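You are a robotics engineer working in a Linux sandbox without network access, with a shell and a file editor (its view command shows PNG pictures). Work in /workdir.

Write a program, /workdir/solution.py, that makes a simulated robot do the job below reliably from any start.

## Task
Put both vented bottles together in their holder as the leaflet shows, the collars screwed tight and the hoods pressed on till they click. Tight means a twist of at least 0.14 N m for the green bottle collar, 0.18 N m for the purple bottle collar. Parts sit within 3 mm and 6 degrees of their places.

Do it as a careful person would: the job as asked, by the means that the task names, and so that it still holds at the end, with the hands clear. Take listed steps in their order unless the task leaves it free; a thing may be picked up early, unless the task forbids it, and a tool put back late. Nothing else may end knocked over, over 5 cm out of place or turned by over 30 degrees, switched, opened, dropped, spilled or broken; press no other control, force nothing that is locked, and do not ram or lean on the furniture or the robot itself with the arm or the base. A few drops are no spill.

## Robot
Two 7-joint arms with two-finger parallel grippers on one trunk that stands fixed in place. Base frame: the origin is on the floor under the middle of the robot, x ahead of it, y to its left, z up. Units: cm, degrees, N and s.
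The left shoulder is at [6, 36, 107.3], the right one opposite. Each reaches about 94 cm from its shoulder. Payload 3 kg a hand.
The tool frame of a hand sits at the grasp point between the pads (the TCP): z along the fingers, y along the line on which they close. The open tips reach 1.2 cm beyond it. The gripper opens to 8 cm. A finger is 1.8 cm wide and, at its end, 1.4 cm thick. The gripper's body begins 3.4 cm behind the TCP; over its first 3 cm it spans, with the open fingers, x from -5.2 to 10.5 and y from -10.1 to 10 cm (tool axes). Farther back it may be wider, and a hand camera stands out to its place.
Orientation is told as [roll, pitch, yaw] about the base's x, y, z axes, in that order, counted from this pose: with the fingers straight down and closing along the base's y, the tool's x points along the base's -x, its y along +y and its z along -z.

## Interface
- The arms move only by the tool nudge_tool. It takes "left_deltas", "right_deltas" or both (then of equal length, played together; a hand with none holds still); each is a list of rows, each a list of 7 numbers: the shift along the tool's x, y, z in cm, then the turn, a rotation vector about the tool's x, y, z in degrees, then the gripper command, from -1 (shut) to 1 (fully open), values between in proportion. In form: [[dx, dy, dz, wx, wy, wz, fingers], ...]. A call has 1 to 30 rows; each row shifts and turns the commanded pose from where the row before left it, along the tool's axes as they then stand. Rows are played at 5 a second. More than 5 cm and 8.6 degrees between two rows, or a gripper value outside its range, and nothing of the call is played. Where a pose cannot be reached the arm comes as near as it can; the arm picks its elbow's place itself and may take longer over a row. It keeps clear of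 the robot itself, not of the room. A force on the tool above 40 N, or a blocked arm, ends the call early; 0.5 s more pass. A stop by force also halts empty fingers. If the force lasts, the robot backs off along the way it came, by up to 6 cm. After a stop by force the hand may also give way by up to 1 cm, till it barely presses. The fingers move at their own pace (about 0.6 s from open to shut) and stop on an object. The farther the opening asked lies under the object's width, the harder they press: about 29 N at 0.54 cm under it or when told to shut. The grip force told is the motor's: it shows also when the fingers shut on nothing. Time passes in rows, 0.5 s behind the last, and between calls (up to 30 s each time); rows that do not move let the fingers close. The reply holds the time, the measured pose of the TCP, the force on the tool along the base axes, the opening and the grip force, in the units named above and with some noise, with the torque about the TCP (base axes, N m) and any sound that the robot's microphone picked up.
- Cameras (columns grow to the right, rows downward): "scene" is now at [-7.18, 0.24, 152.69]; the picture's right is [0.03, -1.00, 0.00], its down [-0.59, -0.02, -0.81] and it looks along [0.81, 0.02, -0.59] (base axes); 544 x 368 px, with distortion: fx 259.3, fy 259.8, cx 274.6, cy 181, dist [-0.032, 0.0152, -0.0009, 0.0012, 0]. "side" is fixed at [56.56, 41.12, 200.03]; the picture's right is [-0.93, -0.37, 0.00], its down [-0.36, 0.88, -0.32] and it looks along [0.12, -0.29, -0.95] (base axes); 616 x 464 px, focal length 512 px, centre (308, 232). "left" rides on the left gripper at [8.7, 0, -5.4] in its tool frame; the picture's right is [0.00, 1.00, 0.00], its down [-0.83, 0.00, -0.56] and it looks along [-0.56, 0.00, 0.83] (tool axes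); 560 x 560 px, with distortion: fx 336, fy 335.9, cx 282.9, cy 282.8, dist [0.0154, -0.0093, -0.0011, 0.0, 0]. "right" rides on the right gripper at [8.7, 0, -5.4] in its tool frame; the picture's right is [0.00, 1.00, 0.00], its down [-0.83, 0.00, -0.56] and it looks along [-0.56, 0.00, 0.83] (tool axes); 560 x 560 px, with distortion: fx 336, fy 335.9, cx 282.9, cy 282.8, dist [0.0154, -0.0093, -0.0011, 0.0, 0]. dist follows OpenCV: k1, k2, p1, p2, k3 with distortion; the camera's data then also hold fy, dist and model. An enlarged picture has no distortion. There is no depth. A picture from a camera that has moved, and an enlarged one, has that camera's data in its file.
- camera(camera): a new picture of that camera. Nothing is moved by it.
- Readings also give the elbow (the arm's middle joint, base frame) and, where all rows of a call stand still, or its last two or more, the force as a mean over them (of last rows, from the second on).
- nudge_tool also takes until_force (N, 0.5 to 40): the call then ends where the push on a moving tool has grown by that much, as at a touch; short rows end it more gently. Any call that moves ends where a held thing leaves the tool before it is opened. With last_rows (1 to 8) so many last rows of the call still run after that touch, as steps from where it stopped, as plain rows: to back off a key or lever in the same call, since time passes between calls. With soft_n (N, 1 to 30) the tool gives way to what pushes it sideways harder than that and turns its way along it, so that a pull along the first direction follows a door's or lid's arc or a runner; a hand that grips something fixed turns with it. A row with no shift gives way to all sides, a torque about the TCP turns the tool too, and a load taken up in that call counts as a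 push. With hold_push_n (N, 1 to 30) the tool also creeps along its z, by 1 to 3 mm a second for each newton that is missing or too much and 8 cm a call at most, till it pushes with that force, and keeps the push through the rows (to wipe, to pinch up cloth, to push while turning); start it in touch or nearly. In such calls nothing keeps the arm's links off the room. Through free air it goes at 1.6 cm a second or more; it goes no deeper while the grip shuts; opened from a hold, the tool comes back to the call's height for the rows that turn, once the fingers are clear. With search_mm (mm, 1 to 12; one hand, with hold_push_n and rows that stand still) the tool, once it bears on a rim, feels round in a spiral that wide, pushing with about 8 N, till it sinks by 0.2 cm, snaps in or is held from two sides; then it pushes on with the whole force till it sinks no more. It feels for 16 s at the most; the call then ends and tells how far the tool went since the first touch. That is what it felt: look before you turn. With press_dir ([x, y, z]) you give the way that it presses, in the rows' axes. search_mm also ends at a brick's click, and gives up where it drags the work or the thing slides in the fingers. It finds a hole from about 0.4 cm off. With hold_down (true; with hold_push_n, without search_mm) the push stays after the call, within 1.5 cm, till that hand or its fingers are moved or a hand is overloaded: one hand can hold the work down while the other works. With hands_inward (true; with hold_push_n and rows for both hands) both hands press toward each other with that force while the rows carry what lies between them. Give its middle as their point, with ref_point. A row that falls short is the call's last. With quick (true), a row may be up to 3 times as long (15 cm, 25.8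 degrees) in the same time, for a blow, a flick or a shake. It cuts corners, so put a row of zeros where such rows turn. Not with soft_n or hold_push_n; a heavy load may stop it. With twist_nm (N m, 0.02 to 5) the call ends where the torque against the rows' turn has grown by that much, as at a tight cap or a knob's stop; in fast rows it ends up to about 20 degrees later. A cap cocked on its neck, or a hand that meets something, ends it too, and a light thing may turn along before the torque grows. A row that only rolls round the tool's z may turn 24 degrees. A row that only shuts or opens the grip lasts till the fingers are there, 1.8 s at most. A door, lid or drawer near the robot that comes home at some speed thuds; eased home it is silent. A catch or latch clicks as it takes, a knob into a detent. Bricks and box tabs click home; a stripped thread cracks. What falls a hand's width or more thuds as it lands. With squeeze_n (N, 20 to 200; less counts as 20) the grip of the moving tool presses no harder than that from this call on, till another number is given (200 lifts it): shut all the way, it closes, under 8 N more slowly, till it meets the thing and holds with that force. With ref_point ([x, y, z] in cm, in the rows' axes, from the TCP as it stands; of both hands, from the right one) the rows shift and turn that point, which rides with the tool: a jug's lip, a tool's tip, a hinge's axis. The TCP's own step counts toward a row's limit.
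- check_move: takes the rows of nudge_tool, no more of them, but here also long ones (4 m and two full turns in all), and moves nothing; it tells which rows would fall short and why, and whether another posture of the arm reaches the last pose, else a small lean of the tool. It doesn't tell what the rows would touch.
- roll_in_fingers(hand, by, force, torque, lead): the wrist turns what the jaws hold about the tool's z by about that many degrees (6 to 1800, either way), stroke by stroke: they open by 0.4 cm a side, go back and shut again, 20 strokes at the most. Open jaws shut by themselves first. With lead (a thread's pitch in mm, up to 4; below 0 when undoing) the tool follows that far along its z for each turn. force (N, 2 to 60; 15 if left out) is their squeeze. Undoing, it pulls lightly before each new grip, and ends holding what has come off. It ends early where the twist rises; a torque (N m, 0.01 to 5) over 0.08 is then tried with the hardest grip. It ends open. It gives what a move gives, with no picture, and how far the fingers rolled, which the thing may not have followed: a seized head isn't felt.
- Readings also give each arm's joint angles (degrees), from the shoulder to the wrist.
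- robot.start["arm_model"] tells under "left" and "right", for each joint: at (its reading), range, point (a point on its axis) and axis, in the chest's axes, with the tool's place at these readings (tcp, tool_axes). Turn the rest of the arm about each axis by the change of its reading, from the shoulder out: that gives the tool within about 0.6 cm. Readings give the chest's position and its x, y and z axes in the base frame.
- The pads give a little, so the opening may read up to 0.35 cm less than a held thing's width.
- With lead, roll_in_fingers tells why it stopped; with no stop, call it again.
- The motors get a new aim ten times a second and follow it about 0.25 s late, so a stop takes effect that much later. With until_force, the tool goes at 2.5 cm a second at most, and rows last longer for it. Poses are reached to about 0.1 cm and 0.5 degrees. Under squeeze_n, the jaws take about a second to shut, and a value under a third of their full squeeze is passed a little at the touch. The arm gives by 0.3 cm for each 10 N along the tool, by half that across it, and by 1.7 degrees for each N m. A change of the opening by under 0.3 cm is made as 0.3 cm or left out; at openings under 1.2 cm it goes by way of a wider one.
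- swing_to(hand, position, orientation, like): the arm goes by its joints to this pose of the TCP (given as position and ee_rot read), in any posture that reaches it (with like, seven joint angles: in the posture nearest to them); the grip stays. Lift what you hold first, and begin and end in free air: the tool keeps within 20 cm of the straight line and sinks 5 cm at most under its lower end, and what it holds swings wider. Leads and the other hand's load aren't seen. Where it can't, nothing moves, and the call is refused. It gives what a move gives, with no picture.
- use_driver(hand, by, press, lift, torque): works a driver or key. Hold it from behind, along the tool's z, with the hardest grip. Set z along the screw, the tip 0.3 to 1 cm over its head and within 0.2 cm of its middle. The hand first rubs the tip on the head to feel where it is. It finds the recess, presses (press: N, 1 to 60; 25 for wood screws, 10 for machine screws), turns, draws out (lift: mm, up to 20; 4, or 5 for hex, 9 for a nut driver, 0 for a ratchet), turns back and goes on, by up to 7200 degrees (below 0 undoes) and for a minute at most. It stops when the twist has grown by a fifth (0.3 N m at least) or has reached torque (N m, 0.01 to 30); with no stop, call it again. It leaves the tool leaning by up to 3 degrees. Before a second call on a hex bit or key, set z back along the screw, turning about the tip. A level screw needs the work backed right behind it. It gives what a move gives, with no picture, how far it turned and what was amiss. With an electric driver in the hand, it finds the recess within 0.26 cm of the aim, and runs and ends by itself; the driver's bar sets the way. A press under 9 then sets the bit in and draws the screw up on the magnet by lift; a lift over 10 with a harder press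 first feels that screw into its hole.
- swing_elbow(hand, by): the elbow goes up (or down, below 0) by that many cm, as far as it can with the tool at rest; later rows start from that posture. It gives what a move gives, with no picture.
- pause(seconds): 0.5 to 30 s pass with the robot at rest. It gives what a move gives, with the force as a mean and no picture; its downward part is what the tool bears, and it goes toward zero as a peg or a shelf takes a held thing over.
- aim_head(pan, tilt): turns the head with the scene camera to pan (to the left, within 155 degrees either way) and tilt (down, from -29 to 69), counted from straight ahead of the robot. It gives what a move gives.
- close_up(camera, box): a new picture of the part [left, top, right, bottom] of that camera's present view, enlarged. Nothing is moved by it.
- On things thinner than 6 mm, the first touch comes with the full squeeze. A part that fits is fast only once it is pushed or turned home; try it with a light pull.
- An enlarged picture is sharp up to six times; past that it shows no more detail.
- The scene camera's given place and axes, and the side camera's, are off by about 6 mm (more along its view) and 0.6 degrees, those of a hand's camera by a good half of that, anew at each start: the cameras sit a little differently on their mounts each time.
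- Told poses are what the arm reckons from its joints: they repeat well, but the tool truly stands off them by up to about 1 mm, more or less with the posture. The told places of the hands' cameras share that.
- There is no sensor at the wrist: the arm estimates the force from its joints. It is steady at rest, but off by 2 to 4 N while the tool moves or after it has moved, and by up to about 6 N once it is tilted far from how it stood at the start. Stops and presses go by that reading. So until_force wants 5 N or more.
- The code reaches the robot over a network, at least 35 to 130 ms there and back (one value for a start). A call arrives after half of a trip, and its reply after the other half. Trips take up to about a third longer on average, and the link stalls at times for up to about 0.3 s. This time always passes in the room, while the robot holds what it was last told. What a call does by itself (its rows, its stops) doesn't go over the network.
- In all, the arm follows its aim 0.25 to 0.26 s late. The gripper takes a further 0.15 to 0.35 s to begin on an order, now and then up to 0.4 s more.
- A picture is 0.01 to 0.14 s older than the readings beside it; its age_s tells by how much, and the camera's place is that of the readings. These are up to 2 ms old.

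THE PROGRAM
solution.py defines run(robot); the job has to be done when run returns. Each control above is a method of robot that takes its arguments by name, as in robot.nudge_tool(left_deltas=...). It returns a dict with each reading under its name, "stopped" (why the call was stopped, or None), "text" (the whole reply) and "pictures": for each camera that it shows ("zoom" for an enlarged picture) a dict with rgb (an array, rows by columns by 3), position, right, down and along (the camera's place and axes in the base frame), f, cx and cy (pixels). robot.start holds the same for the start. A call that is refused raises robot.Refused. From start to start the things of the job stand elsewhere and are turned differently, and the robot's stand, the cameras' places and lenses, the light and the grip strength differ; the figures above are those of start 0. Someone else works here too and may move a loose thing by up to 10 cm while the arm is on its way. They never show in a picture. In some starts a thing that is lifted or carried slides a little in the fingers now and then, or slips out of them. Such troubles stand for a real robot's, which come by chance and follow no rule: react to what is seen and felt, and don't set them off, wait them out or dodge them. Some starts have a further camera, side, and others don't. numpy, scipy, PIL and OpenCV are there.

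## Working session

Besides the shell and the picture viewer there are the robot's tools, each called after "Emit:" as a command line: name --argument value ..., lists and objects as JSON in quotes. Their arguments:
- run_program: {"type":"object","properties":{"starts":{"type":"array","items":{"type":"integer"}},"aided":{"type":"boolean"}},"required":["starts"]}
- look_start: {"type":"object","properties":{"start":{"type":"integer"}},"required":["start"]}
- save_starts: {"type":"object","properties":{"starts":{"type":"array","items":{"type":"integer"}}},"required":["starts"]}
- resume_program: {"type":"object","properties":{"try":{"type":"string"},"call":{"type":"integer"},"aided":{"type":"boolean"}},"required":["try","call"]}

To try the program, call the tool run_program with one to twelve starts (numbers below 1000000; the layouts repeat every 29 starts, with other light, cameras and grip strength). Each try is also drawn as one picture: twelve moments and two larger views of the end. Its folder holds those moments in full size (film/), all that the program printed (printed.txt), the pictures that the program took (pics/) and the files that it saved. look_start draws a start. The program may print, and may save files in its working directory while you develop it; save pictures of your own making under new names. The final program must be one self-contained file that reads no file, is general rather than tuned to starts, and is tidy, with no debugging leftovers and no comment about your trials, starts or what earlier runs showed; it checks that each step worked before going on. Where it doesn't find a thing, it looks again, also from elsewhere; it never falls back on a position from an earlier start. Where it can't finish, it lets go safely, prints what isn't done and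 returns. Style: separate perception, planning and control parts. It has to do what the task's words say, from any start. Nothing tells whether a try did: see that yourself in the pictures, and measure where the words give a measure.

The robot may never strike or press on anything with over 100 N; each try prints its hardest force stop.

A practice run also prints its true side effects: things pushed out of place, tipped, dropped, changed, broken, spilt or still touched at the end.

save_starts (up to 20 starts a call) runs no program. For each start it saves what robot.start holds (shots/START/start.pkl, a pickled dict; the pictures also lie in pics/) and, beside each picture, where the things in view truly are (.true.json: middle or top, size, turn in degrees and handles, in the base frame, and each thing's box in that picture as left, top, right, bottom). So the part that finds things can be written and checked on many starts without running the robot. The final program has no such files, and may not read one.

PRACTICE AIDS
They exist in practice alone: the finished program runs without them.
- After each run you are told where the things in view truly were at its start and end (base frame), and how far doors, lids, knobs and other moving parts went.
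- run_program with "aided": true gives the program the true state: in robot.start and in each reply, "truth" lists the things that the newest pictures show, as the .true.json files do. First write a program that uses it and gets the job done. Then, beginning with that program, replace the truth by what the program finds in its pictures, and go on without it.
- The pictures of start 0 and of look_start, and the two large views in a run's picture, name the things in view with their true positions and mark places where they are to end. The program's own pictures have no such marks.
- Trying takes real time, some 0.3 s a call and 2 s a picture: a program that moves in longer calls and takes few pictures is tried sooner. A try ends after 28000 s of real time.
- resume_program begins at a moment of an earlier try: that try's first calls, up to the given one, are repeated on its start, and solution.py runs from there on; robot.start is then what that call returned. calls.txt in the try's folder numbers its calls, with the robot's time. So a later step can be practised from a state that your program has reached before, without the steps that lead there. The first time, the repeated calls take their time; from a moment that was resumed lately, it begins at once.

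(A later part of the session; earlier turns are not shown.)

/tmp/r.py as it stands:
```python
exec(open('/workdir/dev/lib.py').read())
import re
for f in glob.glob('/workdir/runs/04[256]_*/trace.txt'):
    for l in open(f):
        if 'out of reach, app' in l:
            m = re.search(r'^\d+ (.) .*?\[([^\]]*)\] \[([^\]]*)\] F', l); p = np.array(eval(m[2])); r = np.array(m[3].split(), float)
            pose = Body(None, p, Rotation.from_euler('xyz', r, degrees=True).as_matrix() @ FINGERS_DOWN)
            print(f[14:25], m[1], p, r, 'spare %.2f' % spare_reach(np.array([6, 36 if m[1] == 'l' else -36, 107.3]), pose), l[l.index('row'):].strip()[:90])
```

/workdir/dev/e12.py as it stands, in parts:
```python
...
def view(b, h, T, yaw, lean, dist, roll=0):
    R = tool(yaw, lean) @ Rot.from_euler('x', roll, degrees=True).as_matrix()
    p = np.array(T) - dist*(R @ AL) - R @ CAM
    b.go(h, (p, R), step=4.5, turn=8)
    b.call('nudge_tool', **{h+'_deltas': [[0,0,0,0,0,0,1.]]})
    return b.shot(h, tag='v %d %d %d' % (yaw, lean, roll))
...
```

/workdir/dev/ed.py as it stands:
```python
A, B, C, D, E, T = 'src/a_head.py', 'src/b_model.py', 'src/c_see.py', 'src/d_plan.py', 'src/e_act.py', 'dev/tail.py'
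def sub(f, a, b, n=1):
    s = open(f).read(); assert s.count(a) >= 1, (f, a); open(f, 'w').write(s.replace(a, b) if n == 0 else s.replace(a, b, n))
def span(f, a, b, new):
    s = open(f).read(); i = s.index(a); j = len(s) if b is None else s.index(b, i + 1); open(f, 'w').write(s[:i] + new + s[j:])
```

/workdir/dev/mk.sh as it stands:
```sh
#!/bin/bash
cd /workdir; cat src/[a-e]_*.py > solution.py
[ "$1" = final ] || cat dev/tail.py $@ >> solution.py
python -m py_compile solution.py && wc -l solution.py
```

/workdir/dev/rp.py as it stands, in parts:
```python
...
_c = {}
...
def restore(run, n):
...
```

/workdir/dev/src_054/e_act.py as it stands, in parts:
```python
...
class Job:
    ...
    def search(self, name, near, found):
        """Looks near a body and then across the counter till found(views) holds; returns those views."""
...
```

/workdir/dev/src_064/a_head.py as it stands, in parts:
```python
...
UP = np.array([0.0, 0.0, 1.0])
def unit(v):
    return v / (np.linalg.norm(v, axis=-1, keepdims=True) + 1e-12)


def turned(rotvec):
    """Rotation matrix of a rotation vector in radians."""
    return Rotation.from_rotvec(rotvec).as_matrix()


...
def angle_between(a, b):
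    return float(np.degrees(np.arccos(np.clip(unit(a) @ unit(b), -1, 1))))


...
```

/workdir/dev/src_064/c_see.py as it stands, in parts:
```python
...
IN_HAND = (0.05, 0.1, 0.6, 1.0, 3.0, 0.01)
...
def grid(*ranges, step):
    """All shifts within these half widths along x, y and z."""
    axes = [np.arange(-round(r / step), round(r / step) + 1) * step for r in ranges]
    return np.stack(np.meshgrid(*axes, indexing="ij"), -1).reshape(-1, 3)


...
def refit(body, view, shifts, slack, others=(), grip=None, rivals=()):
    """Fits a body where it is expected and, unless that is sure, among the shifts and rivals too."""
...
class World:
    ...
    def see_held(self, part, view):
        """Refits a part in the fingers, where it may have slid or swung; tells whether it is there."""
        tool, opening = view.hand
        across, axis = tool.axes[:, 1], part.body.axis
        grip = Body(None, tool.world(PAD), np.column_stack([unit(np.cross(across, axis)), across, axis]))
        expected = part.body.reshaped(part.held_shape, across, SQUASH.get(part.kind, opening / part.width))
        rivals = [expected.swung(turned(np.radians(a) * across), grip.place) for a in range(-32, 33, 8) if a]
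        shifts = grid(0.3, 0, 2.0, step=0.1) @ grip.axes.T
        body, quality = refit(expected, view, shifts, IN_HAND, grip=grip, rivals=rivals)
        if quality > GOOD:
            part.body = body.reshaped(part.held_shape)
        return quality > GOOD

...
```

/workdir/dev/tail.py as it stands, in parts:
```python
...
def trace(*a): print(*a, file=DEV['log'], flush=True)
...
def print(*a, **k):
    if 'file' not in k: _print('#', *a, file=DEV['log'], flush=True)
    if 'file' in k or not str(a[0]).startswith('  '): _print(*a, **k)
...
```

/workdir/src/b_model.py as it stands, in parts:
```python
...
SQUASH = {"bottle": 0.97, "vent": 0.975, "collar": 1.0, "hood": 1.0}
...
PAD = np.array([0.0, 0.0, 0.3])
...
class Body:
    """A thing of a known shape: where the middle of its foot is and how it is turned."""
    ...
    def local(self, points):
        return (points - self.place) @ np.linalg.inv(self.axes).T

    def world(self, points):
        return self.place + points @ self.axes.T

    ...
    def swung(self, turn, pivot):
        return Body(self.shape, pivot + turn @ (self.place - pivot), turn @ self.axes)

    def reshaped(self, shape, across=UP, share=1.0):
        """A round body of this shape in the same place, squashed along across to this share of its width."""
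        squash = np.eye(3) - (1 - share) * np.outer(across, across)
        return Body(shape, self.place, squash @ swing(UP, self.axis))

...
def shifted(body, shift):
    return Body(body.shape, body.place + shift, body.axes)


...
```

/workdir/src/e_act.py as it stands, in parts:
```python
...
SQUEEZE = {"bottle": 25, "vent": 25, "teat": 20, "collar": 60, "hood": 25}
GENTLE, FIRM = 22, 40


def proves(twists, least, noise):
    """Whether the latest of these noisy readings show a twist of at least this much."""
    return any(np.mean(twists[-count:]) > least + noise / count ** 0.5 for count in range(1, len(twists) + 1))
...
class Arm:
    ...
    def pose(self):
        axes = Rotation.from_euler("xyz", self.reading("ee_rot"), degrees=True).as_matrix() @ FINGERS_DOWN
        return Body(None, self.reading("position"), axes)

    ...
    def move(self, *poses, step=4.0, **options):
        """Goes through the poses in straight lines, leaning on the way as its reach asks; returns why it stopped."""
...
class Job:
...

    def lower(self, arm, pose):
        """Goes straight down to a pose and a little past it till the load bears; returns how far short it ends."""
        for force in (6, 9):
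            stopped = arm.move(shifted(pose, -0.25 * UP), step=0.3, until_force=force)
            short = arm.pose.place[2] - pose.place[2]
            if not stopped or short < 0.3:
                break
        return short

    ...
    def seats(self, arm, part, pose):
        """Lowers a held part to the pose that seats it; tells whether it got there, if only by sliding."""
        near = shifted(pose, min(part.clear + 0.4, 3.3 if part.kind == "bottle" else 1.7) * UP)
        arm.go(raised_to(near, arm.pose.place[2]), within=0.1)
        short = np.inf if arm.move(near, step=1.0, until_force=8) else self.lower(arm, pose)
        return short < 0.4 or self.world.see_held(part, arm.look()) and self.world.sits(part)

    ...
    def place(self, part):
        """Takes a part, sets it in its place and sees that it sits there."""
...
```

View /workdir/dev/out/s.png

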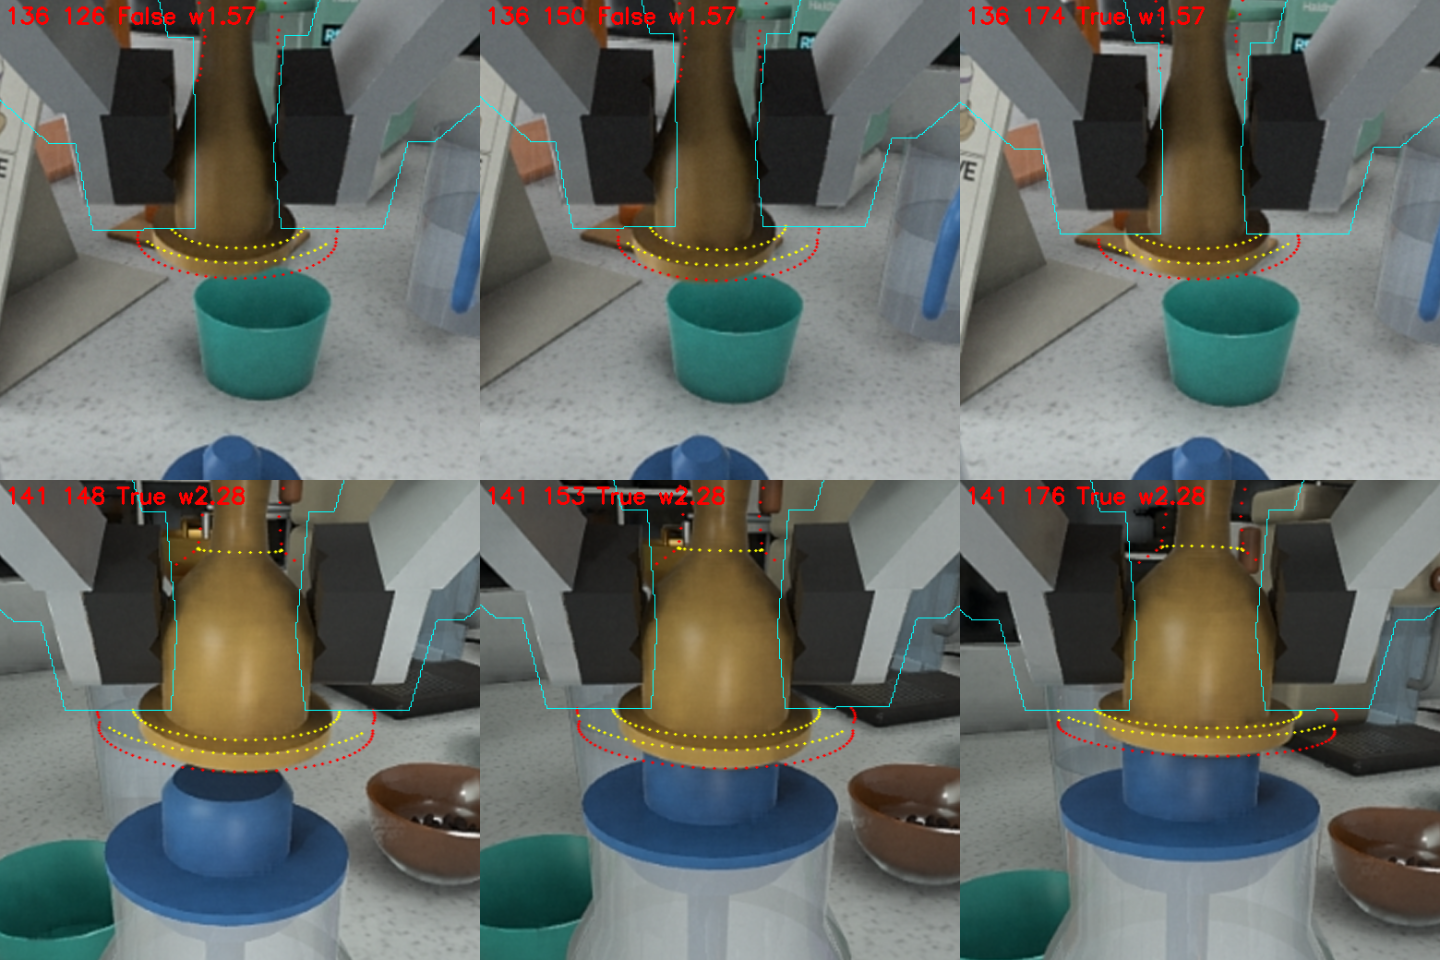

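```bash
cd /workdir; python - <<'E'
import glob,re
for f in sorted(glob.glob('runs/06[0357]_start*/trace.txt')):
    L=open(f).read().split('\n'); out=[]; cur=None
    for i,l in enumerate(L):
        m=re.match(r'\s+see_again (\w+) teat True',l)
        if m and "'squeeze_n': 20" in L[i+1]:
            w=re.search(r' w ([\d.]+) ([\d.]+)',L[i+1]); w2=re.search(r' w ([\d.]+) ([\d.]+)',L[i+2]); out.append('| %s w%s f%s'%(m[1][0],w2[1],w2[2])); cur=m[1]
        elif cur and 'lower short' in l: out.append('s'+l.split()[2])
        elif cur and 'see_held' in l: out.append('q'+l.split(' q ')[1].split()[0][1:])
        elif cur and ('see_seated' in l or 'Trouble' in l): cur=None
    print(f[5:-10],' '.join(out)[:200])
E
awk '/Trouble/{f=1} f' runs/067_start141/trace.txt | grep -A22 "see_again green teat" | tail -24 | cut -c1-130
```

```text
060_start10 
060_start39 
063_start116 | p w1.62 f18.4 q.83 q.86 s-0.01 | g w2.34 f17.3 q.72 q.77 s-0.04
063_start117 | p w1.59 f14.5 q.74 q.82 s0.07 | g w2.29 f14.5 q.73 q.75 s-0.08
063_start118 | p w1.61 f18.5 q.75 q.81 s-0.01 | g w2.34 f18.0 q.76 q.79 s1.04 q.53 q.80 s0.02
063_start119 
063_start120 | g w2.38 f16.4 q.69 q.74 s-0.12
063_start121 | g w2.36 f18.1 q.78 q.75 s-0.11
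063_start122 | p w1.58 f17.5 q.78 q.82 s0.05 | g w2.31 f17.9 q.65 q.70 s-0.09
063_start123 | g w2.25 f18.2 q.43 q.72 s-0.07
063_start124 | g w2.35 f16.0 q.67 q.68 s-0.02
063_start125 | p w1.6 f16.6 q.66 q.87 s-0.00 | g w2.32 f16.6 q.76 q.77 s-0.03
063_start126 | p w1.57 f19.8 q.74 q.83 s-0.02 | g w2.34 f19.3 q.67 q.73 s-0.04
063_start127 | p w1.56 f18.3 q.80 q.84 s-0.08
065_start21 | p w1.65 f15.4 q.75 q.87 s-0.11 | g w2.32 f16.3 q.73 q.70 s1.24 q.75 q.80 s1.22 q.80 q.78 s1.26 q.79 q.77 s-0.03
065_start22 | p w1.65 f16.0 q.65 q.69 s-0.08 | g w2.35 f16.6 q.79 q.81 s0.81 q.81 q.82 s0.00
065_start25 | p w1.6 f18.0 q.79 q.84 s-0.02 | g w2.28 f18.7 q.68 q.75 s0.02
067_start131 | p w1.55 f19.0 q.74 q.80 s0.04 | g w2.23 f18.1 q.68 q.67 s-0.08
067_start132 | p w1.57 f19.1 q.70 q.84 s0.04 | g w2.29 f18.8 q.52 q.70 s-0.08
067_start133 | p w1.67 f15.1 q.81 q.86 s-0.03
067_start134 | p w1.6 f18.5 q.79 q.78 s0.10 | g w2.34 f17.8 q.74 q.76 s0.03
067_start136 | p w1.57 f19.0 q.30 | p w1.57 f19.3 q.35 | p w1.57 f18.6 q.66 q.79 s-0.01 | g w2.28 f19.1 q.73 q.79 s-0.04
067_start137 | p w1.6 f18.5 q.71 q.91 s-0.02 | g w2.31 f19.7 q.67 q.76 s-0.09
067_start138 | p w1.61 f17.8 q.76 q.87 s-0.01 | g w2.31 f17.6 q.72 q.74 s0.87 q.66 q.76 s0.08
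067_start140 | p w1.65 f16.2 q.74 q.80 s0.04 | g w2.4 f16.7 q.78 q.79 s-0.03
067_start141 | p w1.6 f16.0 q.82 q.86 s-0.01 | g w2.28 f17.0 q.75 q.74 s1.18 q.73 q.75 s1.30 q.76 q.73 s1.28 q.73 q.75 s1.24 q.74 q.79 s1.19 q.75 q.79 s1.20 q.79 | g w2.28 f15.7 q.75 q.81 s-0.07
067_start142 | p w1.69 f15.4 q.76 q.79 s0.19 | g w2.45 f14.5 q.70 q.73 s-0.04
067_start167 | p w1.57 f18.3 q.68 q.78 s-0.02
067_start170 | p w1.68 f15.5 q.81 q.86 s-0.01 | g w2.41 f15.7 q.68 q.72 s0.03
202 camera {'camera': 'left'}
     see_again green teat True  q 0.82 0.1s
203 l 1 {'squeeze_n': 20} [67.53, 20.77, 93.33] [ -1. -22. -45.] F [-2.6, 0.4, 1.0] Tz -0.06 w 2.65 15.0 j -36 28 49 121 -18 23 -2
204 l 2  [67.53, 20.78, 95.32] [ -1. -21. -45.] F [-1.1, -0.5, -1.4] Tz -0.1 w 2.28 15.7 j -39 27 52 121 -17 25 -23 
205 l 9  [78.44, 4.24, 110.82] [ -0. -22. -24.] F [-1.9, 0.2, 0.4] Tz -0.07 w 2.28 16.0 j -4 39 41 71 -30 56 12 
206 camera {'camera': 'left'}
     see_held green teat True  q 0.75 0.0s
     see_stack True  q 0.75 0.0s
207 l 2  [78.42, 4.0, 109.71] [ -0. -23. -25.] F [-3.3, 0.0, 0.7] Tz -0.02 w 2.28 16.0 j -5 39 41 74 -30 53 12 
208 camera {'camera': 'left'}
     see_held green teat True  q 0.81 0.0s
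     see_stack True  q 0.82 0.0s
209 l 1  [78.4, 3.97, 109.65] [ -0. -23. -25.] F [-2.3, -0.2, 0.0] Tz -0.05 w 2.28 15.7 j -4 39 41 74 -30 53 13 
210 l 1 {'until_force': 8} [78.42, 3.97, 109.1] [ -0. -23. -25.] F [-2.4, 0.6, 0.5] Tz -0.07 w 2.28 15.7 j -5 39 41 74 -30 52 13 
211 l 7 {'until_force': 6} [78.46, 4.05, 108.32] [ -0. -23. -25.] F [-2.2, -1.1, -0.3] Tz 0.01 w 3.06 20.2 j -4 39 40 75 -30 51 13
212 l 5 {'until_force': 9} [78.47, 4.0, 107.3] [ -0. -23. -25.] F [-3.3, -0.5, 3.7] Tz -0.09 w 3.16 19.4 j -4 40 40 76 -31 50 13 
     lower short -0.07 q 0.82 0.0s
213 l 1  [78.46, 4.03, 107.14] [ -0. -23. -25.] F [-1.2, -0.3, 0.9] Tz -0.07 w 4.35 0.1 j -4 40 40 76 -31 50 13 
214 l 2  [78.49, 3.95, 110.1] [ -0. -23. -25.] F [-0.6, -2.3, -0.5] Tz -0.07 w 4.35 0.1 j -4 39 40 73 -30 54 12 
215 camera {'camera': 'left'}
     see_stack True  q 0.79 0.0s
     sits green teat True [ 0.16 -0.06 -0.02] tilt 0.3 q 0.88 0.0s
     see_seated green teat True   q 0.88 0.1s
216 l 13  [47.8, 37.95, 117.74] [ -0. -15.   0.] F [-0.7, -1.7, 0.5] Tz -0.14 w 4.35 0.0 j -32 -38 23 140 20 62 -18 
```

```bash
cd /workdir; cat > dev/y5.py <<'E'
import sys; sys.argv=['x']
exec(open('/workdir/dev/rp.py').read())
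import re,time
def held(w,part,view,sy):
    tool, opening = view.hand
    across, axis = tool.axes[:, 1], part.body.axis
    grip = Body(None, tool.world(PAD), np.column_stack([unit(np.cross(across, axis)), across, axis]))
    expected = part.body.reshaped(part.held_shape, across, SQUASH.get(part.kind, opening / part.width))
    rivals = [expected.swung(turned(np.radians(a) * across), grip.place) for a in range(-32, 33, 8) if a]
    shifts = grid(0.3, sy, 2.0, step=0.1) @ grip.axes.T
    t=time.time(); body, quality = refit(expected, view, shifts, IN_HAND, grip=grip, rivals=rivals)
    return '%.2f d%s t%.1f (%.1fs) y%.2f'%(quality, (body.middle-expected.middle)@grip.axes, angle_between(body.axis,expected.axis), time.time()-t, tool.local(body.middle)[1])
for f in sorted(glob.glob('runs/06[357]_start*/trace.txt')):
    run=f[5:-10]; L=open(f).read().split('\n')
    for i,l in enumerate(L):
        m=re.match(r'\s+see_held (\w+ \w+) (True|False).* q ([\d.]+)',l)
        if m and float(m[3])<0.62:
            n=int(L[i-1].split()[0]); w,v,P=restore(run,n); p=P[m[1]]
            print(run,n,m[1],m[3],'\n   ',held(w,p,v,0),'\n   ',held(w,p,v,0.2))
    _c.clear()
E
python dev/y5.py; grep -o "stopped in row 1 (left hand): the force on the tool passed.*" runs/067_start142/trace.txt; grep -l "passed its limit" runs/0[456]*/trace.txt | head; grep -h "passed its limit" runs/0[456]*/trace.txt | cut -c1-150 | head
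```

```text
063_start118 138 green teat 0.53 
    0.53 d[-0.38  0.03  0.14] t4.4 (0.3s) y-0.05 
    0.56 d[-0.4   0.09  0.16] t4.1 (0.3s) y0.01
063_start123 123 purple teat 0.61 
    0.61 d[-0.12 -0.07  0.  ] t1.0 (0.0s) y0.02 
    0.61 d[-0.12 -0.07  0.  ] t1.0 (0.0s) y0.02
063_start123 144 green teat 0.43 
    0.43 d[ 0.3  -0.1  -0.16] t1.1 (0.3s) y-0.04 
    0.73 d[-0.15 -0.18 -0.04] t1.5 (0.4s) y-0.12
067_start132 144 green teat 0.52 
    0.52 d[ 0.04 -0.13 -0.02] t0.2 (0.3s) y-0.07 
    0.79 d[-0.26 -0.19  0.03] t2.3 (0.4s) y-0.13
067_start136 126 purple teat 0.30 
    0.30 d[ 0.19  0.05 -0.35] t11.8 (0.2s) y0.03 
    0.75 d[-0.14  0.21  0.05] t1.6 (0.3s) y0.19
067_start136 150 purple teat 0.35 
    0.35 d[0.02 0.13 0.04] t3.9 (0.2s) y0.12 
    0.76 d[-0.15  0.24 -0.01] t2.6 (0.3s) y0.23
stopped in row 1 (left hand): the force on the tool passed its limit at 40 N (the readings
runs/067_start142/trace.txt
53 l 1 {'squeeze_n': 25} [74.91, 28.01, 104.53] [ -0. -20.  10.] F [-1.9, 0.3, -0.1] Tz 0.06 w 4.1 24.1 j -26 21 37 103 -28 41 36 STOP stopped in row 
```

```bash
cd /workdir; python - <<'E'
exec(open('dev/ed.py').read())
sub(C,"shifts = grid(0.3, 0, 2.0, step=0.1) @ grip.axes.T","shifts = grid(0.3, 0.3, 2.0, step=0.1) @ grip.axes.T")
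sub(E,'''GENTLE, FIRM = 22, 40
''','''GENTLE, FIRM = 22, 40

# The rising pushes that set a load down, and those that wedge a squeezed teat over the vent's knob.
SETTING, WEDGING = (6, 9), (9, 14, 18)
''')
sub(E,"def lower(self, arm, pose):","def lower(self, arm, pose, pushes=SETTING):")
sub(E,"for force in (6, 9):","for force in pushes:")
sub(E,'''        short = np.inf if arm.move(near, step=1.0, until_force=8) else self.lower(arm, pose)
''','''        pushes = WEDGING if part.kind == "teat" else SETTING
        short = np.inf if arm.move(near, step=1.0, until_force=8) else self.lower(arm, pose, pushes)
''')
E
grep -n -A3 "see_held green teat" runs/065_start21/trace.txt | grep -E "camera|lower" | head -3; grep -n -B1 "see_held green teat" runs/065_start21/trace.txt | grep camera | head -4
python dev/resume.py 067_start141 141 "p = P['green teat']; p.home = p.body; job.set_in(L, p); job.let_go(L, p); job.check_seated(L, p); _print('seated'); return"
```

```text
236-134 camera {'camera': 'left'}
232-132 camera {'camera': 'left'}
236-134 camera {'camera': 'left'}
244-139 camera {'camera': 'left'}
249-142 camera {'camera': 'left'}
2196 solution.py
```

Emit:
resume_program --try "067_start141" --call 141 --aided true

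```text
start 141: the program ran to its end; ended at 229 s after 20 calls; force stops 0; side effects: none; picture: runs/068_start141/film.png
truly, at the start (base frame, cm): twin bottle holder middle [76.6, -0.8, 92.8], turned -111.0 degrees; tall vented bottle middle [74.9, 28.6, 98.1], turned -90.0 degrees; wide vent tube middle [75.4, 36.6, 98.1], turned 180.0 degrees; wide latex teat middle [67.4, 20.6, 93.4], turned 180.0 degrees; short vented bottle middle [78.8, -27.5, 96.6], turned -86.0 degrees; narrow vent tube middle [79.8, -35.5, 96.6], turned -176.0 degrees; narrow latex teat middle [70.7, -20.1, 93.4], turned -176.0 degrees; green bottle collar middle [74.9, 20.1, 92.5], turned 180.0 degrees; green teat hood middle [66.9, 28.6, 93.6], turned 180.0 degrees; purple bottle collar middle [78.1, -19.1, 92.5], turned -176.0 degrees; purple teat hood middle [70.8, -28.1, 93.6], turned -176.0 degrees; tall bottle rack middle [70.9, 28.1, 96.2], turned -90.0 degrees; short bottle rack middle [74.7, -27.3, 94.7], turned -86.0 degrees; bottle leaflet middle [91.5, 38.5, 104.3], turned -90.0 degrees
truly, at the end (base frame, cm): twin bottle holder middle [76.6, -0.8, 92.8], turned -111.0 degrees; tall vented bottle middle [78.4, 4.0, 98.5], turned -121.0 degrees; wide vent tube middle [78.5, 3.9, 101.0], turned 153.0 degrees; wide latex teat middle [78.6, 3.9, 107.5], turned 141.0 degrees; short vented bottle middle [74.6, -5.6, 97.0], turned -66.0 degrees; narrow vent tube middle [74.7, -5.6, 99.5], turned -150.0 degrees; narrow latex teat middle [74.8, -5.6, 104.5], turned -150.0 degrees; green bottle collar middle [74.9, 20.1, 92.5], turned 180.0 degrees; green teat hood middle [66.9, 28.6, 93.6], turned 180.0 degrees; purple bottle collar middle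 [78.1, -19.0, 92.5], turned -176.0 degrees; purple teat hood middle [70.8, -28.1, 93.6], turned -176.0 degrees; puree pot middle [93.0, 5.0, 93.5], turned -90.0 degrees; tall bottle rack middle [70.9, 28.1, 96.2], turned -90.0 degrees; coffee bean dish middle [94.0, -18.0, 93.3], turned -90.0 degrees; water jug middle [105.0, -5.0, 97.0], turned 0.0 degrees; carrot chunk middle [109.0, 13.0, 92.8], turned -90.0 degrees
seated
calls 20 pics 5 real 38 cpu 2
```

```bash
cd /workdir; cut -c1-135 runs/068_start141/trace.txt | sed 's/ j [-0-9 ]*//'
```

```text
1 pause {'seconds': 0.5}
2 l 2  [78.63, 4.01, 110.63] [ -1. -24. -25.] F [-1.6, -0.1, 0.1] Tz -0.05 w 2.28 16.2
3 camera {'camera': 'left'}
     see_held green teat True err [-0.13  0.06  0.03] tilt 0.4/2 q 0.76 0.1s
     see_stack True err [ 0.01 -0.03  0.05] tilt 0.4/0 q 0.78 0.1s
4 l 2  [78.47, 3.94, 109.75] [ -1. -24. -25.] F [-1.8, -0.2, -0.1] Tz -0.13 w 2.28 16.1
5 camera {'camera': 'left'}
     see_held green teat True err [-0.1   0.04  0.07] tilt 0.6/2 q 0.72 0.1s
     see_stack True err [-0.   -0.01  0.1 ] tilt 0.2/0 q 0.82 0.1s
6 l 1  [78.55, 4.02, 109.8] [ -1. -24. -25.] F [-1.5, -0.5, -0.2] Tz -0.05 w 2.28 15.1
7 l 1 {'until_force': 8} [78.49, 4.03, 109.09] [ -1. -24. -25.] F [-2.4, 0.2, 0.5] Tz -0.1 w 2.28 16.2
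8 l 7 {'until_force': 9} [78.43, 3.96, 108.69] [ -1. -24. -25.] F [-2.0, 0.9, 2.0] Tz -0.11 w 2.28 15.4STOP s
9 l 5 {'until_force': 14} [78.53, 3.94, 108.62] [ -1. -24. -25.] F [-2.0, 0.5, 5.2] Tz -0.07 w 2.28 16.1STOP 
10 l 5 {'until_force': 18} [78.48, 4.04, 108.07] [ -1. -24. -25.] F [1.6, -1.2, 10.4] Tz -0.13 w 2.31 17.0
     lower short 0.60 q 0.82 0.0s
11 camera {'camera': 'left'}
     see_held green teat True err [-0.16  0.12 -0.03] tilt 7.7/3 q 0.43 0.5s
     sits green teat False [-0.1   0.05  0.58] tilt 7.5 q 0.43 0.0s
12 l 2  [78.49, 3.95, 108.7] [ -1. -23. -25.] F [-1.4, 0.2, -0.7] Tz -0.11 w 3.16 19.8
13 l 1  [78.5, 4.02, 109.79] [ -1. -24. -25.] F [-2.1, -0.1, -0.8] Tz 0.08 w 3.16 19.8
14 camera {'camera': 'left'}
     see_held green teat True err [-0.16  0.09  0.11] tilt 3.5/3 q 0.75 0.1s
     see_stack True err [ 0.01 -0.02  0.09] tilt 0.2/0 q 0.83 0.1s
15 l 1  [78.51, 4.01, 109.84] [ -3. -27. -24.] F [-1.6, -0.5, 0.8] Tz -0.11 w 3.16 19.3
16 l 1 {'until_force': 8} [78.5, 4.0, 109.02] [ -2. -26. -24.] F [-1.2, 0.2, 0.8] Tz -0.01 w 3.16 19.4
17 l 7 {'until_force': 9} [78.46, 4.04, 107.31] [ -2. -26. -24.] F [-3.3, -0.1, 2.4] Tz 0.05 w 3.16 19.4
     lower short -0.07 q 0.83 0.0s
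18 l 1  [78.57, 4.05, 107.27] [ -3. -27. -24.] F [-2.5, -0.2, 2.5] Tz 0.0 w 4.35 0.1
19 l 2  [78.48, 4.06, 110.1] [ -3. -27. -24.] F [-2.3, -1.2, -1.1] Tz 0.05 w 4.39 0.0
20 camera {'camera': 'left'}
     see_stack True err [ 0.   -0.05  0.09] tilt 0.2/0 q 0.82 0.1s
     sits green teat True [ 0.16 -0.13 -0.05] tilt 0.1 q 0.89 0.0s
     see_seated green teat True err [-0.01 -0.08  0.04] tilt 0.1/0 yaw 141 bottle -121 z 105.5 q 0.89 0.1s
```

```bash
cd /workdir; python - <<'E'
exec(open('dev/ed.py').read())
sub(E,"SETTING, WEDGING = (6, 9), (9, 14, 18)","SETTING, WEDGING = (6, 9), (14, 18, 18)")
sub(E,"# The rising pushes that","# The successive pushes that")
sub(E,'''            stopped = arm.move(shifted(pose, -0.25 * UP), step=0.3, until_force=force)
            short = arm.pose.place[2] - pose.place[2]
            if not stopped or short < 0.3:
''','''            arm.move(shifted(pose, -0.25 * UP), step=0.3, until_force=force)
            short = arm.pose.place[2] - pose.place[2]
            if short < 0.3:
''')
E
python dev/resume.py 067_start141 141 "p = P['green teat']; p.home = p.body; job.set_in(L, p); job.let_go(L, p); job.check_seated(L, p); _print('seated'); return"
```

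```text
2196 solution.py
```

Emit:
resume_program --try "067_start141" --call 141 --aided true

```text
start 141: the program ran to its end; ended at 224 s after 14 calls; force stops 0; side effects: none; picture: runs/069_start141/film.png
truly, at the start (base frame, cm): twin bottle holder middle [76.6, -0.8, 92.8], turned -111.0 degrees; tall vented bottle middle [74.9, 28.6, 98.1], turned -90.0 degrees; wide vent tube middle [75.4, 36.6, 98.1], turned 180.0 degrees; wide latex teat middle [67.4, 20.6, 93.4], turned 180.0 degrees; short vented bottle middle [78.8, -27.5, 96.6], turned -86.0 degrees; narrow vent tube middle [79.8, -35.5, 96.6], turned -176.0 degrees; narrow latex teat middle [70.7, -20.1, 93.4], turned -176.0 degrees; green bottle collar middle [74.9, 20.1, 92.5], turned 180.0 degrees; green teat hood middle [66.9, 28.6, 93.6], turned 180.0 degrees; purple bottle collar middle [78.1, -19.1, 92.5], turned -176.0 degrees; purple teat hood middle [70.8, -28.1, 93.6], turned -176.0 degrees; tall bottle rack middle [70.9, 28.1, 96.2], turned -90.0 degrees; short bottle rack middle [74.7, -27.3, 94.7], turned -86.0 degrees; bottle leaflet middle [91.5, 38.5, 104.3], turned -90.0 degrees
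truly, at the end (base frame, cm): twin bottle holder middle [76.6, -0.8, 92.8], turned -111.0 degrees; tall vented bottle middle [78.4, 4.0, 98.5], turned -121.0 degrees; wide vent tube middle [78.5, 4.0, 101.0], turned 154.0 degrees; wide latex teat middle [78.6, 4.0, 107.5], turned 140.0 degrees; short vented bottle middle [74.6, -5.6, 97.0], turned -66.0 degrees; narrow vent tube middle [74.7, -5.6, 99.5], turned -150.0 degrees; narrow latex teat middle [74.8, -5.6, 104.5], turned -150.0 degrees; green bottle collar middle [74.9, 20.1, 92.5], turned 180.0 degrees; green teat hood middle [66.9, 28.6, 93.6], turned 180.0 degrees; purple bottle collar middle [78.1, -19.0, 92.5], turned -176.0 degrees; purple teat hood middle [70.8, -28.1, 93.6], turned -176.0 degrees; puree pot middle [93.0, 5.0, 93.5], turned -90.0 degrees; tall bottle rack middle [70.9, 28.1, 96.2], turned -90.0 degrees; coffee bean dish middle [94.0, -18.0, 93.3], turned -90.0 degrees; water jug middle [105.0, -5.0, 97.0], turned 0.0 degrees; carrot chunk middle [109.0, 13.0, 92.8], turned -90.0 degrees
seated
calls 14 pics 3 real 25 cpu 1
```

```bash
cd /workdir; cut -c1-135 runs/069_start141/trace.txt | sed 's/ j [-0-9 ]*//' | tail -n +8
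```

```text
     see_held green teat True err [-0.13  0.1   0.07] tilt 0.7/2 q 0.72 0.1s
     see_stack True err [-0.02 -0.03  0.1 ] tilt 0.1/0 q 0.81 0.1s
6 l 1  [78.56, 4.07, 109.79] [ -1. -24. -25.] F [-1.9, -0.2, -0.5] Tz -0.07 w 2.28 16.0
7 l 1  [78.41, 3.96, 109.76] [ -0. -24. -25.] F [-1.7, 0.2, -0.6] Tz -0.06 w 2.28 15.8
8 l 1 {'until_force': 8} [78.51, 4.08, 109.06] [ -1. -24. -25.] F [-2.2, 0.0, 0.2] Tz -0.06 w 2.28 15.7
9 l 7 {'until_force': 14} [78.41, 3.91, 108.64] [ -0. -24. -25.] F [-2.3, -0.4, 3.6] Tz -0.04 w 2.28 16.4STOP
10 l 5 {'until_force': 18} [78.45, 3.99, 108.02] [ -1. -24. -25.] F [-1.8, 0.1, 0.0] Tz -0.08 w 2.82 30.9STOP
11 l 3 {'until_force': 18} [78.46, 4.05, 107.4] [ -1. -24. -25.] F [-1.8, 0.2, 2.9] Tz -0.21 w 3.16 19.3
     lower short -0.05 q 0.81 0.0s
12 l 1  [78.45, 4.06, 107.27] [ -1. -24. -25.] F [-2.5, 0.6, 0.3] Tz -0.07 w 4.39 0.0
13 l 2  [78.46, 4.02, 110.3] [ -1. -24. -25.] F [-1.2, -0.3, 0.0] Tz -0.21 w 4.39 0.0
14 camera {'camera': 'left'}
     see_stack True err [ 0.03 -0.03  0.07] tilt 0.2/0 q 0.80 0.1s
     sits green teat True [ 0.13 -0.   -0.01] tilt 0.3 q 0.89 0.0s
     see_seated green teat True err [-0.   -0.02  0.05] tilt 0.3/0 yaw 140 bottle -121 z 105.5 q 0.89 0.2s
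```

```bash
cd /workdir; rm -rf dev/src_070; cp -r src dev/src_070; dev/mk.sh; awk 'length>120' src/*.py | wc -l
```

```text
2178 solution.py
0
```

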